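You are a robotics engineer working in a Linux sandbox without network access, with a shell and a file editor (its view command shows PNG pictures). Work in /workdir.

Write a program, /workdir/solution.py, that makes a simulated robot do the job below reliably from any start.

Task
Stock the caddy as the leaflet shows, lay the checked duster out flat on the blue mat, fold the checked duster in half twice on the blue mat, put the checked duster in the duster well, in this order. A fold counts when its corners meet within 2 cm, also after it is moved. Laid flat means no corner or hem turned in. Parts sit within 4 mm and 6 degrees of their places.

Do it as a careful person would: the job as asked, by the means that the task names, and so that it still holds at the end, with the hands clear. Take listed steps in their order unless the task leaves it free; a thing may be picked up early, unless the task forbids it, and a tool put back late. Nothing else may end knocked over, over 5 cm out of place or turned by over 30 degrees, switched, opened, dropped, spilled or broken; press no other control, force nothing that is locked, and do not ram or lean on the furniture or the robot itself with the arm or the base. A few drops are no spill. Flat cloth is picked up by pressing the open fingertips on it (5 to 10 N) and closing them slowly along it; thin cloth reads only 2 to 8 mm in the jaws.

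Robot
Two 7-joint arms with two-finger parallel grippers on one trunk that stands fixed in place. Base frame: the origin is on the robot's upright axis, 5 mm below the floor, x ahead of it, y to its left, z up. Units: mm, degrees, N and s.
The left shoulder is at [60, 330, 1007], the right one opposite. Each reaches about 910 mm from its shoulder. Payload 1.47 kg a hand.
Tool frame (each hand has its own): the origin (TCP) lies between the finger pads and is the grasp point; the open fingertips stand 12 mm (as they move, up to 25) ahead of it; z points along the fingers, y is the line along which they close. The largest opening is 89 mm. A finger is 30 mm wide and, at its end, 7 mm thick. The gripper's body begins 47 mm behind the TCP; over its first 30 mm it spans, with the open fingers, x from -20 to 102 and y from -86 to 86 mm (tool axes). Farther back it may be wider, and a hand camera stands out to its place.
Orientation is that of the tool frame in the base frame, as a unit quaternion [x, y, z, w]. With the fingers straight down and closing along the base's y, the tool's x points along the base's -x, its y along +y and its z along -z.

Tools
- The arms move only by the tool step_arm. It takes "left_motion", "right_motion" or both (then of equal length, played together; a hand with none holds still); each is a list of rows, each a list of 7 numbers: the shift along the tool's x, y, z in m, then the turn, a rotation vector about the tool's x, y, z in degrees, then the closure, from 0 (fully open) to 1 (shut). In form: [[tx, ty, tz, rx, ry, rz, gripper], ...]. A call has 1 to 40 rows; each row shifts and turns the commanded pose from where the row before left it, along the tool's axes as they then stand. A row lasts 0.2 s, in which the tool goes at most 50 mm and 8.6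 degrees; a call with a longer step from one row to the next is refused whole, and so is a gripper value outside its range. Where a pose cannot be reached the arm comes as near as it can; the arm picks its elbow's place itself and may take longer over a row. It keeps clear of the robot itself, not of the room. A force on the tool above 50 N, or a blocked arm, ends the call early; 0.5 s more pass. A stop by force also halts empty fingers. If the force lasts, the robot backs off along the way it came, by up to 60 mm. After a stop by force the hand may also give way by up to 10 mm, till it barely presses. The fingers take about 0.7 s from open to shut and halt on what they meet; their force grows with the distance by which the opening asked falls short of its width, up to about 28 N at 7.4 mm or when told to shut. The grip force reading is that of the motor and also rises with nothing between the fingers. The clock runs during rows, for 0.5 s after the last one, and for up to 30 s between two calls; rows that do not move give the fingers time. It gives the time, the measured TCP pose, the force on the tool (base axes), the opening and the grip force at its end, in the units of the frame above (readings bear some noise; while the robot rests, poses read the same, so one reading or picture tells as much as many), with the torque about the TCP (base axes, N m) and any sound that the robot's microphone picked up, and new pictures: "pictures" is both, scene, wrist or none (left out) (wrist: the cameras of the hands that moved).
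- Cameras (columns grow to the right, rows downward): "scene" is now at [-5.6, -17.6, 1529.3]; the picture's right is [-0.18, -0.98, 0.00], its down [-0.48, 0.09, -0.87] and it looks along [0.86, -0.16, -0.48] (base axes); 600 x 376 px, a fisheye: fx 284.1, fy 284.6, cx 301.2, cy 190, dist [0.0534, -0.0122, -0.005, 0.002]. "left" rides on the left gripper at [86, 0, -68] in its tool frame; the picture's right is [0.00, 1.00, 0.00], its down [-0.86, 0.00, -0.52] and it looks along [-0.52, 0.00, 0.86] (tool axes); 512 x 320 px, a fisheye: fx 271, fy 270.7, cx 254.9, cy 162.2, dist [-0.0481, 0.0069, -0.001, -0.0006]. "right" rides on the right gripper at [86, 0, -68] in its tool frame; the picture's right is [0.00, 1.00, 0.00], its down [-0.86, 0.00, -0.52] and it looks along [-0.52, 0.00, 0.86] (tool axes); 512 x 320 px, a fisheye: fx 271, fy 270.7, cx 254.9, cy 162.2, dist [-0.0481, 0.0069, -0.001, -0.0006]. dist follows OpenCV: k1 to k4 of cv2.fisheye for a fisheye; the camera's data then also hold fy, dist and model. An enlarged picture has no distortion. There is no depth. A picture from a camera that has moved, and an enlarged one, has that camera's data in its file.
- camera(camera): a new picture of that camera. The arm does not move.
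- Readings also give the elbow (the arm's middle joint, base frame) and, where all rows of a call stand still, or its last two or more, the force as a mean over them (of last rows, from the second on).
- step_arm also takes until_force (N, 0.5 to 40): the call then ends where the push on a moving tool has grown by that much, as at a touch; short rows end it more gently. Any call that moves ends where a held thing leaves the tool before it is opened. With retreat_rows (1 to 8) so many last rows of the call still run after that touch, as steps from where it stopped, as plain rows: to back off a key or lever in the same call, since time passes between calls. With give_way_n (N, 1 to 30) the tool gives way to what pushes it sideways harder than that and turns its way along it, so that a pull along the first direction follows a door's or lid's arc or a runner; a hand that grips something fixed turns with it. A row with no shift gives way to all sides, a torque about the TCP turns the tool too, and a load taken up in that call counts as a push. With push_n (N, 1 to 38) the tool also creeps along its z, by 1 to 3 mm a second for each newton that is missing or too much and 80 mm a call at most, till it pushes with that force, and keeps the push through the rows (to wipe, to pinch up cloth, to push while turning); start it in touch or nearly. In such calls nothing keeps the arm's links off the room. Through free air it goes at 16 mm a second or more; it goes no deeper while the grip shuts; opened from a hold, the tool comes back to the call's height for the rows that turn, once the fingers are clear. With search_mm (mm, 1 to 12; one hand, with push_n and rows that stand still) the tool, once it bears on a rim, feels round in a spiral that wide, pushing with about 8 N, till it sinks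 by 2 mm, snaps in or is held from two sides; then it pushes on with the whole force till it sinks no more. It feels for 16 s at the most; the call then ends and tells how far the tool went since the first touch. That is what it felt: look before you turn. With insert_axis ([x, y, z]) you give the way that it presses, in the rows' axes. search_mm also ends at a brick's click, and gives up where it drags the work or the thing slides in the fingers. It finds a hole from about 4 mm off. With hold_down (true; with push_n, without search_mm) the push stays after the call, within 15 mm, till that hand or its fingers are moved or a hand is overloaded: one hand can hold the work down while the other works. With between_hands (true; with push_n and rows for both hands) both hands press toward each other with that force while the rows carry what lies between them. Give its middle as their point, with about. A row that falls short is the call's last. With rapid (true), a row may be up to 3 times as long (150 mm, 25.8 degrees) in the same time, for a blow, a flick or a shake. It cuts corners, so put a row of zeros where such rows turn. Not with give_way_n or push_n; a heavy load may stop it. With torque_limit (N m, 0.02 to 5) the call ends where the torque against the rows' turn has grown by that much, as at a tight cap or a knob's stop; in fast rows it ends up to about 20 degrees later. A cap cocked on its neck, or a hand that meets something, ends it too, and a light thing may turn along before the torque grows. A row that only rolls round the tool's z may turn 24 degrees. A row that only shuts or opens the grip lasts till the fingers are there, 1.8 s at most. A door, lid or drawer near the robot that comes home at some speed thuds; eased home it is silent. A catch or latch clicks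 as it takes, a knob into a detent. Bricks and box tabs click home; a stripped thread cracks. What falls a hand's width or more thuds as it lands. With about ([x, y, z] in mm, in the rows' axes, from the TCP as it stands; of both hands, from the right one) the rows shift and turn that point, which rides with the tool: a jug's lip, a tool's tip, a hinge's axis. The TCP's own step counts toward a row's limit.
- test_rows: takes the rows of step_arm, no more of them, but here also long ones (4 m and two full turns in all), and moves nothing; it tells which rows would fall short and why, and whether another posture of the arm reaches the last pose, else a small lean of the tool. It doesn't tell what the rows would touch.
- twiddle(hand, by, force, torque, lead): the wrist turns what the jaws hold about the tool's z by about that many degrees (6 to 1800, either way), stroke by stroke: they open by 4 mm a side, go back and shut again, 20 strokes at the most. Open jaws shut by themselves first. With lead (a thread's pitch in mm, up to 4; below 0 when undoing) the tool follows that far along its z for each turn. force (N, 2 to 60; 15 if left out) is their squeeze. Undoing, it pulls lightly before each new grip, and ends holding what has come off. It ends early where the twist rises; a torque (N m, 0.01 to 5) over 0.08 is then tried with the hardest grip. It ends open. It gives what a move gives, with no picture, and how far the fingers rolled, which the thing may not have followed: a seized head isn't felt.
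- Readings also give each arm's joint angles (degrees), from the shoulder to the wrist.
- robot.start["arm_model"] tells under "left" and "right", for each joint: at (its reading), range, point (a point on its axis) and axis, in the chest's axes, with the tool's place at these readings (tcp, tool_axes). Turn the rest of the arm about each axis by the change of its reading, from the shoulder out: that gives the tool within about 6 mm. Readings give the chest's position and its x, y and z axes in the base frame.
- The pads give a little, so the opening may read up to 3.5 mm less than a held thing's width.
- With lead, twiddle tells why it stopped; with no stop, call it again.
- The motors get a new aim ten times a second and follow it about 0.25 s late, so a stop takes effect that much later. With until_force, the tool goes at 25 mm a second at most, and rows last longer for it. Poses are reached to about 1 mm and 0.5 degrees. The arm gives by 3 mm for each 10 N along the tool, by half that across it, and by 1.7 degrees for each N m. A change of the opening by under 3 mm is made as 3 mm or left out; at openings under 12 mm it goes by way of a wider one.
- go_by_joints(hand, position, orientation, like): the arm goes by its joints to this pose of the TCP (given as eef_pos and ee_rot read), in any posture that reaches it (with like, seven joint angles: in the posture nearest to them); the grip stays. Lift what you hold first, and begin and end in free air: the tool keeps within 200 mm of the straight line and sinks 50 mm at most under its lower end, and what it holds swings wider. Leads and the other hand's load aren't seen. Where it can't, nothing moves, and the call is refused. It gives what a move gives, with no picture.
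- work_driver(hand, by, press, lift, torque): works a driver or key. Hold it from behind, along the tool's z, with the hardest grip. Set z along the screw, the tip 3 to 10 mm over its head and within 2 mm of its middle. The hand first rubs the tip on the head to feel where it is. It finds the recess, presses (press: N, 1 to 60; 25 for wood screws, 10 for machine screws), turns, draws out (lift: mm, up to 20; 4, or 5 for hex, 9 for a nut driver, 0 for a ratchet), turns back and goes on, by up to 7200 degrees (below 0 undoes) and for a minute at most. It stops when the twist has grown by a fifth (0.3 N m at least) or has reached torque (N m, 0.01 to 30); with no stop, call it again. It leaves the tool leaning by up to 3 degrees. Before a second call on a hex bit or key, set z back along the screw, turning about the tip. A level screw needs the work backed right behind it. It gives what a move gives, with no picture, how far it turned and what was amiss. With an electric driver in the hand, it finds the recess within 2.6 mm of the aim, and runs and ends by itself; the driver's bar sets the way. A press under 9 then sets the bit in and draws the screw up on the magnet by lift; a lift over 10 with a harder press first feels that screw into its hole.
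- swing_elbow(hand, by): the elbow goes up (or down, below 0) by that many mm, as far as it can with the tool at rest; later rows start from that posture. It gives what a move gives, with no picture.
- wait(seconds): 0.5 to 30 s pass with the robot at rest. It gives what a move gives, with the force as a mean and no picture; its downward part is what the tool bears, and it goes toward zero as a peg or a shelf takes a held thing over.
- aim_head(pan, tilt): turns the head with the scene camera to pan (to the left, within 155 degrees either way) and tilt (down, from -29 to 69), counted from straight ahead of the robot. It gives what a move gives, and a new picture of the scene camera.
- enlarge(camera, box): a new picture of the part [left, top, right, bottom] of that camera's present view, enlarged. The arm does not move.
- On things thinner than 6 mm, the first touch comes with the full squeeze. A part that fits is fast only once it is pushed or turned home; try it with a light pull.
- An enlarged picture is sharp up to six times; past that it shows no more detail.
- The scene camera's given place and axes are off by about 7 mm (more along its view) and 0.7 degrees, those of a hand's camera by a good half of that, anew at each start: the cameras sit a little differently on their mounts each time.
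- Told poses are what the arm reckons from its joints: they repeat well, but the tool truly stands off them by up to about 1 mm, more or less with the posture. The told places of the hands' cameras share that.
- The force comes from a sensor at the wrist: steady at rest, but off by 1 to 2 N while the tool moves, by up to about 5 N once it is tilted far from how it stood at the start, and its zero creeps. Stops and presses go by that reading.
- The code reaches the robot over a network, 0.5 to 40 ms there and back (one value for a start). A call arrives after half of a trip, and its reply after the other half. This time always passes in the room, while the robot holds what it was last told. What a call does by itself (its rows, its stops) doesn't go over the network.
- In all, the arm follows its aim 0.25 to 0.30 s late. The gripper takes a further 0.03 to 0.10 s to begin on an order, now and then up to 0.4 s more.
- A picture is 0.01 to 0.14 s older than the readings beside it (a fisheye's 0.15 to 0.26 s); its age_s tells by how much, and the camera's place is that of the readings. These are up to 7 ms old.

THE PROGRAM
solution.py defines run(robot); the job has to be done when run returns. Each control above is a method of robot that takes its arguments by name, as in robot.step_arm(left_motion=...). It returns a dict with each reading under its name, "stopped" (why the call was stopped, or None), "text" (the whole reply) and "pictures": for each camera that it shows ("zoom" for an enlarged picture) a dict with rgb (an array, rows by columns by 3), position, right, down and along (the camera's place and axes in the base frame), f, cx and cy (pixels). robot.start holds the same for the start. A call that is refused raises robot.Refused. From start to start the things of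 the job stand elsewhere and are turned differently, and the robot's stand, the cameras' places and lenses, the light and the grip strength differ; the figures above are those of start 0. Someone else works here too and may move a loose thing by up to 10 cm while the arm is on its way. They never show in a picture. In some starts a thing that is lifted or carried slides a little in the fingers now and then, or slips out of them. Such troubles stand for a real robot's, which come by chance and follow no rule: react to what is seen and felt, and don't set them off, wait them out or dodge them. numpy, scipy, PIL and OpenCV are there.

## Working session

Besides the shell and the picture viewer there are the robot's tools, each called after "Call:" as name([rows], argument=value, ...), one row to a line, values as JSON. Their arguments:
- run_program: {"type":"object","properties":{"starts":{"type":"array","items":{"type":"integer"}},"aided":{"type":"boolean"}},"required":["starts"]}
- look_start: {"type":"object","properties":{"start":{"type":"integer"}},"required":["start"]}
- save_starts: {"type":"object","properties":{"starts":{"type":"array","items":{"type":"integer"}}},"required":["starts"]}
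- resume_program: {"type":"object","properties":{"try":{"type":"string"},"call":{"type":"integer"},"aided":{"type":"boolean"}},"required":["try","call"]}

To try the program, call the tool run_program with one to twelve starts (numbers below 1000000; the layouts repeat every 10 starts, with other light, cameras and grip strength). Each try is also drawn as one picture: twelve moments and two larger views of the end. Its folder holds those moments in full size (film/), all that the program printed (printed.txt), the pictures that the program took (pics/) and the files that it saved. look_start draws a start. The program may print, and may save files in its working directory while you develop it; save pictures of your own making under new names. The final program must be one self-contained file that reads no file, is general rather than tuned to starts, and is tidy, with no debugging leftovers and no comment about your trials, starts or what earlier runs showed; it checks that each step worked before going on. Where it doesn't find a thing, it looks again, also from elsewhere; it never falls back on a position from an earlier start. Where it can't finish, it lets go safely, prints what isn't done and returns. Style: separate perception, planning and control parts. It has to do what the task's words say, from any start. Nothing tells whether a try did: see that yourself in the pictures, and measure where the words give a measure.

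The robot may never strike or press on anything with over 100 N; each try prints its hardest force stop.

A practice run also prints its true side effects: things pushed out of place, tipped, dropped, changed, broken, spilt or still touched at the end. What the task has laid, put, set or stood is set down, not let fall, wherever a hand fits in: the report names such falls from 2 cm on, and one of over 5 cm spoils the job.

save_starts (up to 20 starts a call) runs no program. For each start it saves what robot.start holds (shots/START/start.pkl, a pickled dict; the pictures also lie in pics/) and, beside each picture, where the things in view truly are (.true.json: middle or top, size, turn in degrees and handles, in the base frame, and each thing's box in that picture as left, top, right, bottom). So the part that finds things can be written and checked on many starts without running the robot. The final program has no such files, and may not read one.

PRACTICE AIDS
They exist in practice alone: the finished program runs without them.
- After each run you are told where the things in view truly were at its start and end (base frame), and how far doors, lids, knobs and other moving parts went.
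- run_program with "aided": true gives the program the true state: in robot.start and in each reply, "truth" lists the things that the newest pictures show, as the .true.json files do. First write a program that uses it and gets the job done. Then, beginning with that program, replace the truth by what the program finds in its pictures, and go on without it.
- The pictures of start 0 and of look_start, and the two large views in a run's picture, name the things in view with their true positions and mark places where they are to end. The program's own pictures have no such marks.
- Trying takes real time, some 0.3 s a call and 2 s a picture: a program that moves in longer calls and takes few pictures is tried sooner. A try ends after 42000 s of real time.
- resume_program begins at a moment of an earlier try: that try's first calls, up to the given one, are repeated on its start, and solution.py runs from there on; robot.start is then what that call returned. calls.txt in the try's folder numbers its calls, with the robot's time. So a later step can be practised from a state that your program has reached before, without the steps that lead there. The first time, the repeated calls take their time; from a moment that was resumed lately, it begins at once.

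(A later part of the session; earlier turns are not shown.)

View /workdir/tmp/a.png

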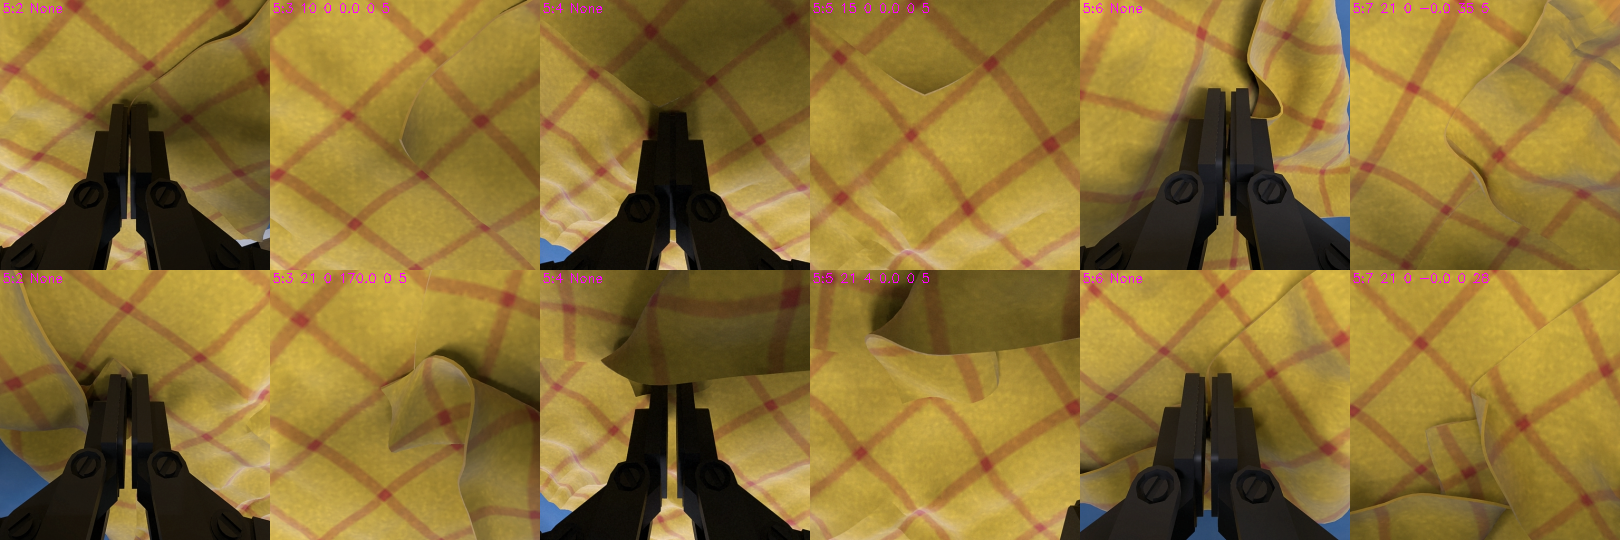

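```bash
cd /workdir && ls && wc -l src/*
```

```text
__pycache__
build.sh
exp
lib.py
mont.py
ortho.py
pics
runs
shots
show.py
solution.py
src
start0
tmp
   59 src/dev.py
   85 src/explib.py
  184 src/p1_base.py
  160 src/p2_models.py
  262 src/p3_see.py
  172 src/p4_parts.py
  132 src/p5_cloth.py
  121 src/p6_plan.py
   85 src/p75_clothplan.py
  134 src/p8_control.py
   66 src/p90_site.py
  185 src/p94_duster.py
 1645 total
```

```bash
cd /workdir && cat src/p1_base.py src/p2_models.py
```

```text
"""Stock a blackboard caddy, then spread, fold and stow the checked duster.

Lengths are in mm and angles in degrees, in the robot's base frame unless said otherwise.
The file has five parts: models of the things, perception, planning, control and the job.
"""
import functools
import itertools
from dataclasses import dataclass

import cv2
import numpy as np
from scipy import ndimage
from scipy.spatial.transform import Rotation

# ======================================================================================
# Geometry and models of the things
# ======================================================================================

UP = np.array([0.0, 0.0, 1.0])
HANDS = ("left", "right")


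class Trouble(Exception):
    """A step did not work out as planned."""


def vec(*values):
    return np.array(values, float)


def norm(v):
    return np.linalg.norm(v, axis=-1)


def unit(v):
    v = np.asarray(v, float)
    return v / np.maximum(norm(v), 1e-9)[..., None]


def wrap(angle, period=360.0):
    return (angle + period / 2) % period - period / 2


def heading(v):
    return float(np.degrees(np.arctan2(v[1], v[0])))


def toward(angle):
    """The level unit vector with this heading."""
    return vec(np.cos(np.radians(angle)), np.sin(np.radians(angle)), 0)


def at_height(point, z):
    return vec(point[0], point[1], z)


def turn(rotvec):
    return cv2.Rodrigues(np.radians(np.asarray(rotvec, float)))[0]


def turn_z(angle):
    return turn([0, 0, angle])


def angle_between(a, b):
    """The angle between two rotation matrices."""
    return float(np.degrees(np.arccos(np.clip((np.trace(a.T @ b) - 1) / 2, -1, 1))))


class Pose:
    """A rigid frame: origin p and axes R (columns). Calling it maps points out of the frame."""

    def __init__(self, p=(0, 0, 0), R=None):
        self.p = np.array(p, float)
        self.R = np.eye(3) if R is None else np.array(R, float)

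    def __call__(self, points):
        return np.asarray(points, float) @ self.R.T + self.p

    def __mul__(self, other):
        return Pose(self(other.p), self.R @ other.R)

    def local(self, points):
        return (np.asarray(points, float) - self.p) @ self.R

    def inverse(self):
        return Pose(-self.p @ self.R, self.R.T)

    def shifted(self, shift):
        return Pose(self.p + shift, self.R)

    def nudged(self, change):
        """This frame after a shift and a turn (six numbers) along its own axes."""
        return self * Pose(change[:3], turn(change[3:]))

    def slid(self, change):
        """This frame after a shift along the base's axes and a turn about the vertical."""
        return Pose(self.p + change[:3], turn_z(change[3]) @ self.R)

    @property
    def yaw(self):
        return heading(self.R[:, 0])


@dataclass
class Box:
    pose: Pose
    size: np.ndarray
    kind: str = ""

    @staticmethod
    def spanning(xs, ys, zs, kind=""):
        span = np.array([xs, ys, zs], float)
        return Box(Pose(span.mean(1)), np.ptp(span, axis=1), kind)

    def placed(self, frame):
        return Box(frame * self.pose, self.size, self.kind)

    def corners(self):
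        return self.pose(np.array(list(itertools.product((-0.5, 0.5), repeat=3))) * self.size)

    def distance(self, points):
        """Signed distance of points from the surface, negative inside."""
        out = np.abs(self.pose.local(points)) - self.size / 2
        return norm(np.maximum(out, 0)) + np.minimum(out.max(-1), 0)

    def hit(self, origin, rays):
        """How far each ray runs before it enters the box; infinite where it misses."""
        start, way = self.pose.local(origin), rays @ self.pose.R
        way = np.where(np.abs(way) < 1e-9, 1e-9, way)
        a, b = (-self.size / 2 - start) / way, (self.size / 2 - start) / way
        enter, leave = np.minimum(a, b).max(-1), np.maximum(a, b).min(-1)
        return np.where((enter < leave) & (enter > 0), enter, np.inf)

    def edge_points(self, spacing):
        """Points along the twelve edges, and the edges' directions there."""
        points, directions = [], []
        for axis in range(3):
            count = max(1, int(self.size[axis] / spacing))
            for signs in itertools.product((-0.5, 0.5), repeat=2):
                row = np.tile(np.insert(signs, axis, 0.0), (count, 1))
                row[:, axis] = (np.arange(count) + 1) / (count + 1) - 0.5
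                points.append(row * self.size)
                directions.append(np.tile(self.pose.R[:, axis], (count, 1)))
        return self.pose(np.vstack(points)), np.vstack(directions)


@dataclass
class Rim:
    """A level rectangle that shows as an edge: its inside (sign 1) or outside (-1) has the mark."""
    centre: tuple
    size: tuple
    mark: str
    sign: int = 1
    leeway: float = 0.03
    sides: tuple = ((0, -1), (1, -1), (1, 1), (0, 1))

    def points(self):
        """Points along the sides, and the outward directions there."""
        points, outward = [], []
        for axis, side in self.sides:
            length = self.size[1 - axis]
            row = np.zeros((int(1.5 * np.sqrt(length)), 3))
            row[:, axis] = side * self.size[axis] / 2
            row[:, 1 - axis] = np.linspace(-1, 1, len(row)) * (length / 2 - 5)
            points.append(row + self.centre)
            outward.append(np.tile(side * np.eye(3)[axis], (len(row), 1)))
        return np.vstack(points), np.vstack(outward)


@dataclass
class Model:
    """A thing that lies level: its boxes, how much each of their colours tells, and its rims."""
    boxes: list
    weights: dict
    rims: list


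def walls(centre, inner, thickness, height, kind):
    """The four walls round a rectangular pocket."""
    (x, y), a, b, t = centre, inner[0] / 2, inner[1] / 2, thickness
    return ([Box.spanning((x + s * a, x + s * (a + t)), (y - b - t, y + b + t), (0, height), kind) for s in (-1, 1)]
            + [Box.spanning((x - a, x + a), (y + s * b, y + s * (b + t)), (0, height), kind) for s in (-1, 1)])


# Colours after white balance: hue, its spread, least and most saturation.
COLOURS = {
    "green": (150, 48, 0.10, 1.2),
    "mat": (215, 32, 0.28, 1.2),
    "blue": (208, 24, 0.35, 1.2),
    "pink": (335, 22, 0.22, 0.72),
    "yellow": (54, 14, 0.55, 1.2),
    "white": (0, 360, -1.0, 0.20),
    "red": (2, 20, 0.58, 1.2),
    "wood": (28, 18, 0.28, 0.80),
    "duster": (35, 40, 0.30, 1.2),
}
MOUNT_DEVIATION = (5, 5, 5, 0.6, 0.6, 0.6)

# The caddy's frame lies in the middle of the duster well's floor, x away from the robot, y to the sockets.
SOCKETS = {"blue": (76, 214.5), "pink": (24, 214.5), "yellow": (-28, 214.5), "white": (-80, 214.5)}
TRAY, BORE = (43, 138), (-68, 137)
WELL_SIZE, WELL_HEIGHT, SOCKET_HEIGHT, TRAY_HEIGHT, BORE_HEIGHT = 212, 29.6, 23.3, 12, 30
BOARD_LEVEL, TABLE_LEVEL = -5, -16
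CADDY = [Box.spanning((-111, 111), (-111, 253), (BOARD_LEVEL, 0), "green"),
         Box(Pose([*BORE, BORE_HEIGHT / 2]), vec(35.5, 35.5, BORE_HEIGHT), "green"),
         *walls((0, 0), (WELL_SIZE, WELL_SIZE), 5, WELL_HEIGHT, "green"),
         *walls(TRAY, (112, 38), 3.5, TRAY_HEIGHT, "green"),
         *(wall for colour, at in SOCKETS.items() for wall in walls(at, (26.2, 60.2), 3.6, SOCKET_HEIGHT, colour))]
CADDY_RIMS = [Rim((0, 0, WELL_HEIGHT), (222, 222), "green"), Rim((*BORE, BORE_HEIGHT), (35.5, 35.5), "bright"),
              *(Rim((*at, SOCKET_HEIGHT), size, "bright", sign) for at in SOCKETS.values()
                for size, sign in (((33.4, 67.4), 1), ((26.2, 60.2), -1)))]
MAT_SIZE = vec(380, 480)
CADDY_MODEL = Model(CADDY, {"green": 1, "blue": 2, "pink": 2, "yellow": 2}, CADDY_RIMS)
# The mat's far end is left out, because the leaflet may stand on it.
MAT_MODEL = Model([Box.spanning((-190, 100), (-240, 240), (-0.1, 0), "mat"), Box.spanning((100, 125), (-260, 260), (-0.1, 0))],
                  {"mat": 1}, [Rim((0, 0, 0), MAT_SIZE, "mat", leeway=0, sides=Rim.sides[:3])])
# The board under the caddy, with the chalk holder's stand and the cleats that the cartons come between.
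BOARD = Box.spanning((-218, 122), (-179, 321), (TABLE_LEVEL, BOARD_LEVEL))
STAND = Box.spanning((-37, -1), (-173, -137), (BOARD_LEVEL, 19))
CLEATS = [Box(Pose([x, y, -1]), vec(7, 34, 8)) for x in (-189, -156) for y in (14, 102, 190, 278)]


@dataclass
class Part:
    """A box-shaped part. Its frame lies in its middle with z up; mark is its dark label or felt."""
    name: str
    colour: str
    size: np.ndarray
    place: tuple
    mouth: float
    mark: Box = None
    rounding: float = 0.0
    seat_turns = (0, 180)

    def box(self, pose):
        return Box(pose, self.size)

    def seat(self, caddy, yaw=0):
        return caddy * Pose([*self.place, self.size[2] / 2], turn_z(yaw))

    def contour(self, pose, eye):
        """Points and directions of the edges that face the eye."""
        box = Box(pose, self.size - self.rounding)
        points, directions = box.edge_points(4)
        seen = box.hit(eye, unit(points - eye)) > norm(points - eye) - 0.3
        return points[seen], directions[seen]

    def skin(self, pose, eye):
        """Points on the faces that turn to the eye, in the part's frame, weighted by their apparent area."""
        points, weights = [], []
        for axis, side in itertools.product(range(3), (-1, 1)):
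            spans = [np.linspace(3 - s / 2, s / 2 - 3, int(s / 4)) for s in self.size]
            spans[axis] = [side * self.size[axis] / 2]
            face = np.array(list(itertools.product(*spans)))
            points.append(face)
            weights.append(side * unit(pose.local(eye) - face)[:, axis])
        points, weights = np.vstack(points), np.concatenate(weights)
        return points[weights > 0.12], weights[weights > 0.12]

    def lookalikes(self, pose):
        """The poses in which the part fills the same space."""
        turns = Rotation.create_group("O").as_matrix().round()
        return [pose * Pose(R=R) for R in turns if np.allclose(np.abs(R) @ self.size, self.size)]


class Rod(Part):
    """The chalk holder: a round red body with a white stick of chalk at its upper end."""
    seat_turns = tuple(range(0, 360, 15))
    profile = ((-52, 27, 38, 38.1, 52), (8, 8, 6.2, 4.9, 4.9))

    def contour(self, pose, eye):
        axis = pose.R[:, 2]
        side = unit(np.cross(axis, pose.p - eye))
        away = np.cross(side, axis) * np.sign(axis @ (eye - pose.p))
        heights = np.r_[np.arange(-48, 36, 4.0), 43, 46, 49]
        radii = np.interp(heights, *self.profile)
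        points = [pose.p + np.outer(heights, axis) + s * np.outer(radii, side) for s in (-1, 1)]
        directions = [np.tile(axis, (2 * len(heights), 1))]
        arc = np.radians(np.linspace(-55, 55, 7))
        for height, radius in ((51.5, 4.6), (-51.5, -7.7)):
            points.append(pose.p + height * axis + radius * (np.outer(np.cos(arc), away) + np.outer(np.sin(arc), side)))
            directions.append(np.outer(np.cos(arc), side) - np.outer(np.sin(arc), away))
        return np.vstack(points), np.vstack(directions)

    def skin(self, pose, eye):
        facing = heading(pose.local(eye))
        points = [8 * toward(facing + a) + z * UP for a in (-35, 0, 35) for z in range(-48, 30, 4)]
        return np.array(points), np.ones(len(points))

    def lookalikes(self, pose):
        return [pose]


CARTON_LABEL = Box.spanning((-13, 13), (-23, 23), (12, 35))
# In the order of the leaflet's steps; within a step the farther place comes first.
PARTS = [*(Part(f"{colour} carton", colour, vec(24, 58, 85), at, SOCKET_HEIGHT, CARTON_LABEL)
           for colour, at in SOCKETS.items()),
         Part("board rubber", "wood", vec(110, 36, 36), TRAY, TRAY_HEIGHT,
              Box.spanning((-56, 56), (-19, 19), (-19, -7)), rounding=1.0),
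         Rod("chalk holder", "red", vec(16, 16, 104), BORE, BORE_HEIGHT)]

# The side of the square duster as it lies loosely spread.
DUSTER_SIZE = 285.0
MAX_OPENING = 89.0


def leaflet_boxes(foot):
    """The room that the leaflet may take in the mat's frame, leaning back from x = foot."""
    return [Box.spanning((foot + (z - 15) / 2, 450), (-260, 330), (0, z)) for z in range(15, 271, 15)]


def fingertip_lead(opening):
    """How far the fingertips stand ahead of the TCP."""
    return float(np.interp(opening, (0, 25, 45, 70, 89), (25, 24.5, 22.5, 18, 12)))


def hand_boxes(opening):
    """A hand's shape in its tool frame: the two fingers first, the camera last."""
    tip, gap = fingertip_lead(opening), opening / 2
    boxes = [Box.spanning((-15, 15), (s * gap, s * (gap + 11)), (tip - 38, tip)) for s in (-1, 1)]
    for s in (-1, 1):
        boxes += [Box.spanning((-14, 14), (s * (gap - 2), s * (gap + 19)), (tip - 50, tip - 38)),
                  Box.spanning((-12, 12), (s * (gap - 10), s * (gap + 33)), (tip - 64, tip - 50)),
                  Box.spanning((-8, 8), (0, s * (gap + 44)), (tip - 95, tip - 64))]
    return boxes + [Box.spanning((-23, 23), (-50, 50), (-90, -45)), Box.spanning((-38, 38), (-48, 48), (-250, -90)),
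                    Box.spanning((-56, -30), (-18, 18), (-117, -75)), Box.spanning((66, 107), (-18, 18), (-97, -57))]


@functools.lru_cache(maxsize=None)
def hand_points(opening):
    """Points all over a hand's surface in its tool frame, with some room round all but the fingers."""
    points = []
    for k, box in enumerate(hand_boxes(opening)):
        size, spacing = (box.size, 5) if k < 2 else (box.size + 6, 10)
        grid = np.array(list(itertools.product(*(np.linspace(-1, 1, int(s / spacing) + 2) for s in size))))
        points.append(box.pose(grid[np.abs(grid).max(1) == 1] * size / 2))
    return np.vstack(points)


# A nearly shut hand as balls (x, y, z, radius) in its tool frame.
HAND_BALLS = np.array([(0, 0, 5, 24), (0, -25, -45, 32), (0, 25, -45, 32), (0, 0, -90, 48), (0, 0, -140, 48),
                       (0, 0, -195, 48), (0, 0, -247, 52), (-43, 0, -96, 26), (86, 0, -77, 28)], float)
ARM_RADIUS = 52.0
```

```bash
cd /workdir && cat src/p3_see.py src/p4_parts.py
```

```text
# ======================================================================================
# Perception: pictures, edges and model fitting
# ======================================================================================

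def told_pose(picture):
    axes = np.array([picture["right"], picture["down"], picture["along"]], float).T
    return Pose(picture["position"], Rotation.from_matrix(axes).as_matrix())


def fisheye_pixel(lens, local):
    """Where a point in the camera's frame shows in its whole (fisheye) picture."""
    off_axis = np.arctan2(norm(local[:2]), local[2])
    radius = lens["f"] * off_axis * np.polyval([*lens.get("dist", [])[::-1], 1], off_axis ** 2)
    return vec(lens["cx"], lens["cy"]) + radius * unit(local[:2])


class View:
    """An enlarged (pinhole) picture with its camera's pose, corrected for the mounting error."""

    def __init__(self, picture, mount=np.zeros(6), white=np.ones(3), screens=()):
        self.raw = picture["rgb"].astype(np.float32)
        self.told = told_pose(picture)
        self.f, self.centre = picture["f"], vec(picture["cx"], picture["cy"])
        self.screens = list(screens)
        self.correct(mount)
        self.balance(white)

    def correct(self, mount):
        self.pose = self.told.nudged(mount)

    def balance(self, white):
        self.rgb = self.raw / np.asarray(white, np.float32)
        hsv = cv2.cvtColor(cv2.GaussianBlur(self.rgb, (0, 0), 0.8), cv2.COLOR_RGB2HSV)
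        self.hue, self.saturation, self.value = cv2.split(hsv)
        self.likenesses = {}

    def project(self, points):
        local = self.pose.local(points)
        return self.centre + self.f * local[..., :2] / np.maximum(local[..., 2:], 1.0)

    def rays(self, pixels):
        flat = (np.asarray(pixels, float) - self.centre) / self.f
        return unit(np.concatenate([flat, np.ones_like(flat[..., :1])], -1) @ self.pose.R.T)

    def on_level(self, pixels, z):
        """Where the rays through these pixels meet the level z."""
        rays = self.rays(pixels)
        return self.pose.p + rays * ((z - self.pose.p[2]) / np.minimum(rays[..., 2:], -1e-3))

    def within(self, pixels, margin=3):
        limit = vec(*self.raw.shape[1::-1]) - 1 - margin
        return np.all((pixels > margin) & (pixels < limit), -1)

    def scale_at(self, points):
        """Pixels per mm."""
        return self.f / np.maximum(self.pose.local(points)[..., 2], 1.0)

    def sees(self, points, boxes=()):
        """Which points lie in the picture, hidden neither by the boxes nor by the hands."""
        offset = points - self.pose.p
        rays, reach = unit(offset), norm(offset)
        seen = self.within(self.project(points))
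        for box in [*boxes, *self.screens]:
            seen &= box.hit(self.pose.p, rays) > reach - 0.5
        return seen

    def plan(self, image, frame, half, step):
        """The image drawn onto the x-y plane of frame: rows run along x and columns along y."""
        shape = (2 * np.asarray(half) / step).astype(int) + 1
        basis = np.column_stack([frame.R[:, 1] * step, frame.R[:, 0] * step,
                                 frame([-half[0], -half[1], 0]) - self.pose.p])
        lens = np.array([[self.f, 0, self.centre[0]], [0, self.f, self.centre[1]], [0, 0, 1]])
        return cv2.warpPerspective(np.asarray(image, np.float32), lens @ self.pose.R.T @ basis,
                                   (int(shape[1]), int(shape[0])), flags=cv2.INTER_LINEAR | cv2.WARP_INVERSE_MAP)

    def likeness(self, colour):
        """How well each pixel matches a named colour, from 0 to 1."""
        if colour not in self.likenesses:
            hue, spread, low, high = COLOURS[colour]
            fit = np.minimum.reduce([(spread - np.abs(wrap(self.hue - hue))) / 6, (self.saturation - low) / 0.06,
                                     (high - self.saturation) / 0.06, (self.value - 8) / 6])
            self.likenesses[colour] = np.clip(0.5 + fit, 0, 1).astype(np.float32)
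        return self.likenesses[colour]


def sample(image, pixels):
    """Interpolated values of an image at pixel positions of any shape."""
    pixels = np.asarray(pixels, np.float32)
    flat = pixels.reshape(-1, 2)
    padded = np.zeros((len(flat) // 1024 + 1, 1024, 2), np.float32)
    padded.reshape(-1, 2)[:len(flat)] = flat
    values = cv2.remap(image, padded, None, cv2.INTER_LINEAR, borderMode=cv2.BORDER_REPLICATE)
    return values.reshape(-1, *image.shape[2:])[:len(flat)].reshape(pixels.shape[:-1] + image.shape[2:])


def white_point(view):
    """The camera's colour cast, taken from the bright, nearly grey surfaces in view."""
    pixels = cv2.GaussianBlur(view.raw, (0, 0), 2).reshape(-1, 3)
    darkest = pixels.min(1)
    grey = (darkest > 0.62 * pixels.max(1)) & (pixels.max(1) < 250)
    if grey.sum() < 500:
        return np.ones(3)
    bright = pixels[grey & (darkest > 0.7 * np.percentile(darkest[grey], 98))]
    return np.median(bright / bright.mean(1, keepdims=True), axis=0)


def edge_normals(view, points, directions):
    pixels = view.project(points)
    along = unit(view.project(points + directions) - pixels)
    return pixels, np.stack([-along[:, 1], along[:, 0]], -1)


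def find_edges(view, pixels, normals, reach, inside=None, leeway=0.0):
    """Searches up to reach pixels along each normal for a colour step; gives its place and contrast.

    With inside, a likeness picture, steps count by how far that likeness falls along the normal, plus leeway.
    """
    if len(pixels) == 0:
        return pixels, np.zeros(0)
    steps = np.arange(-np.ceil(reach) - 2, np.ceil(reach) + 2.1, 0.5)
    line = pixels[:, None] + steps[None, :, None] * normals[:, None]
    side = normals[:, None, ::-1] * [1, -1]
    profile = np.mean([sample(view.rgb, line + k * side) for k in (-2, -1, 0, 1, 2)], axis=0)
    slope = 2 * norm(ndimage.gaussian_filter1d(profile, 1.4, axis=1, order=1, mode="nearest"))
    peak = (slope >= np.roll(slope, 1, 1)) & (slope > np.roll(slope, -1, 1)) & (np.abs(steps) <= reach)
    score = np.sqrt(slope) * peak * np.exp(-0.7 * (steps / reach) ** 2)
    if inside is not None:
        like = sample(inside, line)
        score *= np.clip(np.roll(like, 4, 1) - np.roll(like, -4, 1), 0.0, 0.5) + leeway
    rows, best = np.arange(len(pixels)), np.clip(score.argmax(1), 1, len(steps) - 2)
    before, at, after = (slope[rows, best + k] for k in (-1, 0, 1))
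    offset = steps[best] + np.clip(0.25 * (before - after) / np.minimum(before - 2 * at + after, -1e-6), -0.5, 0.5)
    contrast = (score[rows, best] > 0) * at / (norm(profile[rows, best]) + 40)
    return pixels + offset[:, None] * normals, contrast


def solve(residuals, start, prior, scale, rounds=3):
    """Robust Gauss-Newton steps; each parameter is held near zero with its prior deviation."""
    x, hold = np.array(start, float), 1 / np.asarray(prior, float) ** 2
    for _ in range(rounds):
        r = residuals(x)
        slopes = np.stack([(residuals(x + 0.01 * e) - r) / 0.01 for e in np.eye(len(x))], -1)
        weighted = slopes.T / (1 + (r / scale) ** 2) ** 2
        x -= np.linalg.solve(weighted @ slopes + np.diag(hold), weighted @ r + hold * x)
    return x


class Outline:
    """Where the rims of a model were found in a view."""

    def __init__(self, view, frame, rims, reach, others=()):
        parts, self.expected = [], 0
        for rim in rims:
            points, outward = rim.points()
            seen = view.sees(frame(points), others)
            points, outward = points[seen], outward[seen]
            pixels, normals = edge_normals(view, frame(points), np.cross(outward, UP) @ frame.R.T)
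            normals *= np.sign(np.sum(normals * (view.project(frame(points + outward)) - pixels), -1))[:, None]
            inside = np.log(view.value + 10) if rim.mark == "bright" else view.likeness(rim.mark)
            found, contrast = find_edges(view, pixels, normals * rim.sign, reach, inside, rim.leeway)
            parts.append([part[contrast > 0.025] for part in (points, found, normals)])
            self.expected += len(points)
        self.view = view
        self.points, self.found, self.normals = map(np.vstack, zip(*parts))

    def misses(self, frame):
        return np.sum((self.view.project(frame(self.points)) - self.found) * self.normals, -1)

    def support(self, frame):
        """The share of the expected border that lies where the model puts it."""
        return float(np.sum(np.abs(self.misses(frame)) < 1.2)) / max(self.expected, 30)


def model_template(boxes, weights, ray, step):
    """How the boxes look along ray, drawn onto their frame's x-y plane: the borders of each weighted colour."""
    shadows = [(box.corners() - np.outer(box.corners()[:, 2], ray / ray[2]))[:, :2] for box in boxes]
    low, high = np.vstack(shadows).min(0) - 18, np.vstack(shadows).max(0) + 18
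    owner = np.full(((high - low) / step).astype(int), -1, np.int16)
    for k in sorted(range(len(boxes)), key=lambda k: (boxes[k].pose.p[2] > 0, -boxes[k].pose.p @ ray)):
        cv2.fillConvexPoly(owner, cv2.convexHull((16 * (shadows[k] - low)[:, ::-1] / step).astype(np.int32)), k, shift=4)
    kinds = np.array([box.kind for box in boxes] + ["ground"])[owner]
    layers = np.dstack([(kinds == colour) * np.float32(weight) for colour, weight in weights.items()])
    return (layers - ndimage.gaussian_filter(layers, (3, 3, 0))) * (kinds != "")[..., None], low


def match_model(view, model, around, half, heights, yaws):
    """The level frame near around at which the model best matches the view's patches of colour."""
    step, best = 3.0, (-np.inf, None)
    template, low = model_template(model.boxes, model.weights, -around.local(view.pose.p), step)
    patches = np.dstack([2 * view.likeness(colour) - 1 for colour in model.weights])
    for height, yaw in itertools.product(heights, yaws):
        frame = around.slid(vec(0, 0, height, yaw))
        scores = cv2.matchTemplate(view.plan(patches, frame, half, step), template, cv2.TM_CCORR)
        _, score, _, (column, row) = cv2.minMaxLoc(scores)
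        if score > best[0]:
            best = score, frame * Pose([row * step - half[0] - low[0], column * step - half[1] - low[1], 0])
    return best[1]


def fit_model(view, frame, rims, reaches, prior=(30, 30, 30, 5), others=()):
    """Refines a level frame on one view's edges; gives it with its support."""
    change = np.zeros(4)
    for reach in reaches:
        outline = Outline(view, frame.slid(change), rims, reach, others)
        change = solve(lambda x: outline.misses(frame.slid(x)), change, prior, reach / 1.5)
    return frame.slid(change), outline.support(frame.slid(change))


def locate_model(view, model, around, heights, yaws):
    """A model's frame as one view puts it: matched by colour, then fitted to the edges from several starts."""
    guess = match_model(view, model, around, (290, 360), heights, yaws)
    fits = []
    for shift in itertools.product((0, -5, 5), repeat=2):
        fits.append(fit_model(view, guess.slid(vec(*shift, 0, 0)), model.rims, (5, 3, 2) if any(shift) else (8, 5, 3, 2)))
        if fits[-1][1] > 0.85:
            break
    return max(fits, key=lambda fit: fit[1])


def fit_sights(views, models, seen_frames, frames, frame_prior):
    """Fits a camera's mounting error and a common shift of the frames; gives both, and their support.

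    Each view shows a model that is presumed at its frame, and that this view alone puts at its seen frame.
    """
    def misses(x, outlines):
        for view in views:
            view.correct(x[:6])
        return np.concatenate([o.misses(frame.slid(x[6:])) for o, frame in zip(outlines, frames) if o])

    alone = [Outline(view, seen, model.rims, 2) for view, seen, model in zip(views, seen_frames, models)]
    prior, results = (*MOUNT_DEVIATION, *frame_prior), []
    for doubted in (None, *alone):
        x, outlines = np.zeros(10), [None if outline is doubted else outline for outline in alone]
        for scale in (100, 8, 3):
            x = solve(lambda y: misses(y, outlines), x, prior, scale)
        for reach in (4, 3, 2, 2):
            misses(x, outlines)
            outlines = [Outline(v, frame.slid(x[6:]), m.rims, reach) for v, frame, m in zip(views, frames, models)]
            x = solve(lambda y: misses(y, outlines), x, prior, reach - 0.5)
        misses(x, outlines)
        results.append((x[:6], x[6:], min(o.support(frame.slid(x[6:])) for o, frame in zip(outlines, frames))))
        if results[-1][2] > 0.85:
            break
    return max(results, key=lambda result: result[2])


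def calibrate(views, model, around, height_range):
    """A hand camera's mounting error, a model's frame and the support for both, from views in several postures."""
    fits = [locate_model(view, model, around, range(-height_range, height_range + 1, 8), (-2, 0, 2)) for view in views]
    best = max(fits, key=lambda fit: fit[1])[0]
    frame = best if height_range else Pose([*best.p[:2], around.p[2]], best.R)
    mount, change, support = fit_sights(views, [model] * len(views), [seen for seen, _ in fits], [frame] * len(views),
                                        (30, 30, height_range + 0.05, 5))
    return mount, frame.slid(change), support


def fit_mount(views, models, frames):
    """A camera's mounting error and its support, from views of models at known frames."""
    seen = [locate_model(*sight, (-12, 0, 12), (-1, 0, 1))[0] for sight in zip(views, models, frames)]
    mount, _, support = fit_sights(views, models, seen, frames, (0.01,) * 4)
    return mount, support

# ======================================================================================
# Perception: the parts
# ======================================================================================

def fit_part(part, views, pose_of, prior, others, reaches):
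    """Fits pose_of(x) to the edges in the views, searching within each of reaches (mm) in turn."""
    x = np.zeros(len(prior))
    for reach in reaches:
        pose, marks = pose_of(x), []
        for view in views:
            points, directions = part.contour(pose, view.pose.p)
            seen = view.sees(points, others)
            pixels, normals = edge_normals(view, points[seen], directions[seen])
            scale = view.scale_at(pose.p)
            found, contrast = find_edges(view, pixels, normals, max(2.0, reach * scale))
            clear = contrast > 0.015
            marks.append((view, pose.local(points[seen][clear]), found[clear], normals[clear] / np.sqrt(scale)))

        def misses(y):
            moved = pose_of(y)
            return np.concatenate([np.sum((v.project(moved(p)) - f) * n, -1) for v, p, f, n in marks])

        x = solve(misses, x, prior, max(1.2, reach), rounds=2)
    return pose_of(x)


def colour_match(part, view, pose, others):
    """How much of the part's skin shows its colour, and how much darker its mark is (None if hidden)."""
    local, weights = part.skin(pose, view.pose.p)
    weights = weights * view.sees(pose(local), others)
    pixels = view.project(pose(local))
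    marked = part.mark.distance(local) < 0 if part.mark else np.zeros(len(local), bool)
    if weights[~marked].sum() < 8:
        return 0.0, None
    fill = np.average(sample(view.likeness(part.colour), pixels), weights=weights * ~marked)
    if weights[marked].sum() < 4:
        return fill, None
    value = sample(view.value, pixels)
    return fill, 1 - np.percentile(value[marked & (weights > 0)], 40) / (np.median(value[~marked & (weights > 0)]) + 1)


def edge_match(part, view, pose, others):
    """The share of the part's visible edges that the picture shows."""
    points, directions = part.contour(pose, view.pose.p)
    seen = view.sees(points, others)
    pixels, normals = edge_normals(view, points[seen], directions[seen])
    slack = max(1.2, (0.7 + part.rounding / 2) * view.scale_at(pose.p))
    found, contrast = find_edges(view, pixels, normals, 2 * slack)
    shown = np.clip(contrast / 0.015 - 0.7, 0, 1) * (norm(found - pixels) < slack)
    return shown.sum() / max(len(pixels), 0.35 * len(points))


def judge_part(part, views, pose, others, like=None):
    """Picks the way up that the part's mark shows, and scores the pose from 0 to 1."""
    def looks(option):
        matches = [colour_match(part, view, option, others) for view in views]
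        darker = [d for _, d in matches if d is not None]
        return np.mean([f for f, _ in matches]) * (np.interp(np.mean(darker), (0.1, 0.6), (0.5, 1)) if darker else 0.9)

    def preference(option):
        if like is None:
            return 0.06 * option.R[2, 2]
        return 0.1 * option.R[:, 2] @ like.R[:, 2] + 0.01 * option.R[:, 0] @ like.R[:, 0]

    colour, pose = max(((looks(o), o) for o in part.lookalikes(pose)), key=lambda c: c[0] + preference(c[1]))
    return colour * np.mean([edge_match(part, view, pose, others) for view in views]), pose


def find_rectangles(view, colour, centre, half, size, count):
    """The likeliest level rectangles of this size and colour in the plane through centre, with their scores."""
    step, found = 2.0, []
    rows, columns = np.round(np.asarray(size) / step).astype(int)
    smooth = cv2.GaussianBlur(view.rgb, (0, 0), max(0.8, 0.8 * float(view.scale_at(centre))))
    picture = np.dstack([np.log(smooth + 15), view.likeness(colour)])
    for yaw in range(0, 180, 6):
        frame = Pose(centre, turn_z(yaw))
        plan = view.plan(picture, frame, (half, half), step)
        across, along = (norm(cv2.Sobel(plan[..., :3], cv2.CV_32F, *order)) for order in ((0, 1), (1, 0)))
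        ends = cv2.blur(np.clip(2 * (across - along), 0, 1), (columns - 2, 1)) + 0.08
        sides = cv2.blur(np.clip(2 * (along - across), 0, 1), (1, rows - 2)) + 0.08
        score = (np.roll(ends, rows // 2, 0) * np.roll(ends, rows // 2 - rows, 0) * np.roll(sides, columns // 2, 1)
                 * np.roll(sides, columns // 2 - columns, 1) * cv2.blur(plan[..., 3], (columns - 2, rows - 2)) ** 3)
        for _ in range(count):
            _, top, _, (column, row) = cv2.minMaxLoc(score)
            found.append((top ** 0.25, frame * Pose([row * step - half, column * step - half, 0])))
            cv2.circle(score, (column, row), 6, 0, -1)
    kept = []
    for score, frame in sorted(found, key=lambda f: -f[0]):
        if len(kept) < count and score > 0.25 and all(norm(frame.p - other.p) > 10 for _, other in kept):
            kept.append((score, frame))
    return kept


def box_guesses(part, view, caddy, centre, half):
    """Poses in which a box-shaped part might rest near centre, found by its top face."""
    guesses = []
    for up in {size: axis for axis, size in enumerate(part.size)}.values():
        R = np.roll(np.eye(3), 2 - up, axis=0)
        size = R @ part.size
        for level in (TABLE_LEVEL, BOARD_LEVEL):
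            top = vec(centre[0], centre[1], caddy.p[2] + level + size[2])
            for score, frame in find_rectangles(view, part.colour, top, half, size[:2], 3):
                guesses.append((score, frame * Pose([0, 0, -size[2] / 2], R)))
    return [pose for _, pose in sorted(guesses, key=lambda g: -g[0])[:8]]


def rod_guesses(part, view, caddy):
    """Poses in which the holder might stand or lie, found by the ends of the red patches."""
    count, labels, stats, _ = cv2.connectedComponentsWithStats((view.likeness(part.colour) > 0.5).astype(np.uint8))
    guesses = []
    for label in sorted(range(1, count), key=lambda k: -stats[k, cv2.CC_STAT_AREA])[:8]:
        pixels = np.argwhere(labels == label)[:, ::-1].astype(float)
        middle = pixels.mean(0)
        if not 120 < len(pixels) / view.scale_at(view.on_level(middle, caddy.p[2] + 30)) ** 2 < 4000:
            continue
        way = np.linalg.svd(pixels - middle, full_matrices=False)[2][0]
        ends = middle + np.outer(np.percentile((pixels - middle) @ way, (1, 99)), way)
        for (tip, butt), level in itertools.product((ends, ends[::-1]), (TABLE_LEVEL, BOARD_LEVEL)):
            z = caddy.p[2] + level
            guesses.append(Pose(view.on_level(tip, z + 90) - 38 * UP))
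            neck, axis = view.on_level(tip, z + 8), unit(view.on_level(tip, z + 8) - view.on_level(butt, z + 8))
            guesses.append(Pose(neck - 38 * axis, np.column_stack([UP, np.cross(axis, UP), axis])))
    return guesses


def follow_part(part, views, pose, others):
    """Refines a pose that is already near the truth; gives its score and the pose."""
    fitted = fit_part(part, views, pose.nudged, (2, 2, 2, 1, 1, 1), others, (4, 2.5, 1.5, 1))
    return judge_part(part, views, fitted, others, like=pose)


def search_part(part, view, caddy, centre, half, others):
    """Looks for a part in any resting pose within half of centre; gives the best score and pose."""
    rod = isinstance(part, Rod)
    results = [(0.0, None)]
    for guess in rod_guesses(part, view, caddy) if rod else box_guesses(part, view, caddy, centre, half):
        longest = guess.R[:, part.size.argmax()]
        standing = abs(longest[2]) > 0.9
        for tilt in (0,) if standing else (0, -12, 12):
            start = Pose(guess.p, turn(tilt * np.cross(longest, UP)) @ guess.R)
            give = 2.0 if tilt else 0.3
            pose = fit_part(part, [view], lambda x: Pose(start.p + x[:3], turn(x[3:]) @ start.R),
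                            (5, 5, 0.5, give, give, 5), others, (5, 3, 2, 1))
            score, pose = judge_part(part, [view], pose, others)
            results.append((score - 0.012 * abs(gap_below(part, pose, caddy)) - 0.02 * bool(tilt), pose))
    return max(results, key=lambda r: r[0])


def gap_below(part, pose, caddy):
    """How far the part would hover above the table, the board or the caddy's floor."""
    points = caddy.local(part.box(pose).edge_points(5)[0])
    ground = np.full(len(points), float(TABLE_LEVEL))
    for box in (BOARD, CADDY[0]):
        over = np.all(np.abs(box.pose.local(points))[:, :2] < box.size[:2] / 2, -1)
        ground[over] = box.pose.p[2] + box.size[2] / 2
    return float((points[:, 2] - ground).min())


def held_part(part, view, tool, hold, others):
    """Where a part sits in the jaws (in the tool's frame), which may differ from hold by a slip along the pads."""
    results = []
    for slip in itertools.product((0, -7, 7), (0, 8), (0, -9, 9)):
        def pose_of(x):
            return tool * Pose(x[:3] + [slip[0], 0, slip[1]], turn(x[3:] + [0, slip[2], 0])) * hold

        pose = fit_part(part, [view], pose_of, (3, 0.3, 3, 0.2, 2, 0.2), others, (4, 2.5, 1.5, 1, 0.7))
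        results.append((edge_match(part, view, pose, others) * colour_match(part, view, pose, others)[0], pose))
        if results[-1][0] > 0.75:
            break
    score, pose = max(results, key=lambda r: r[0])
    return score, tool.inverse() * pose
```

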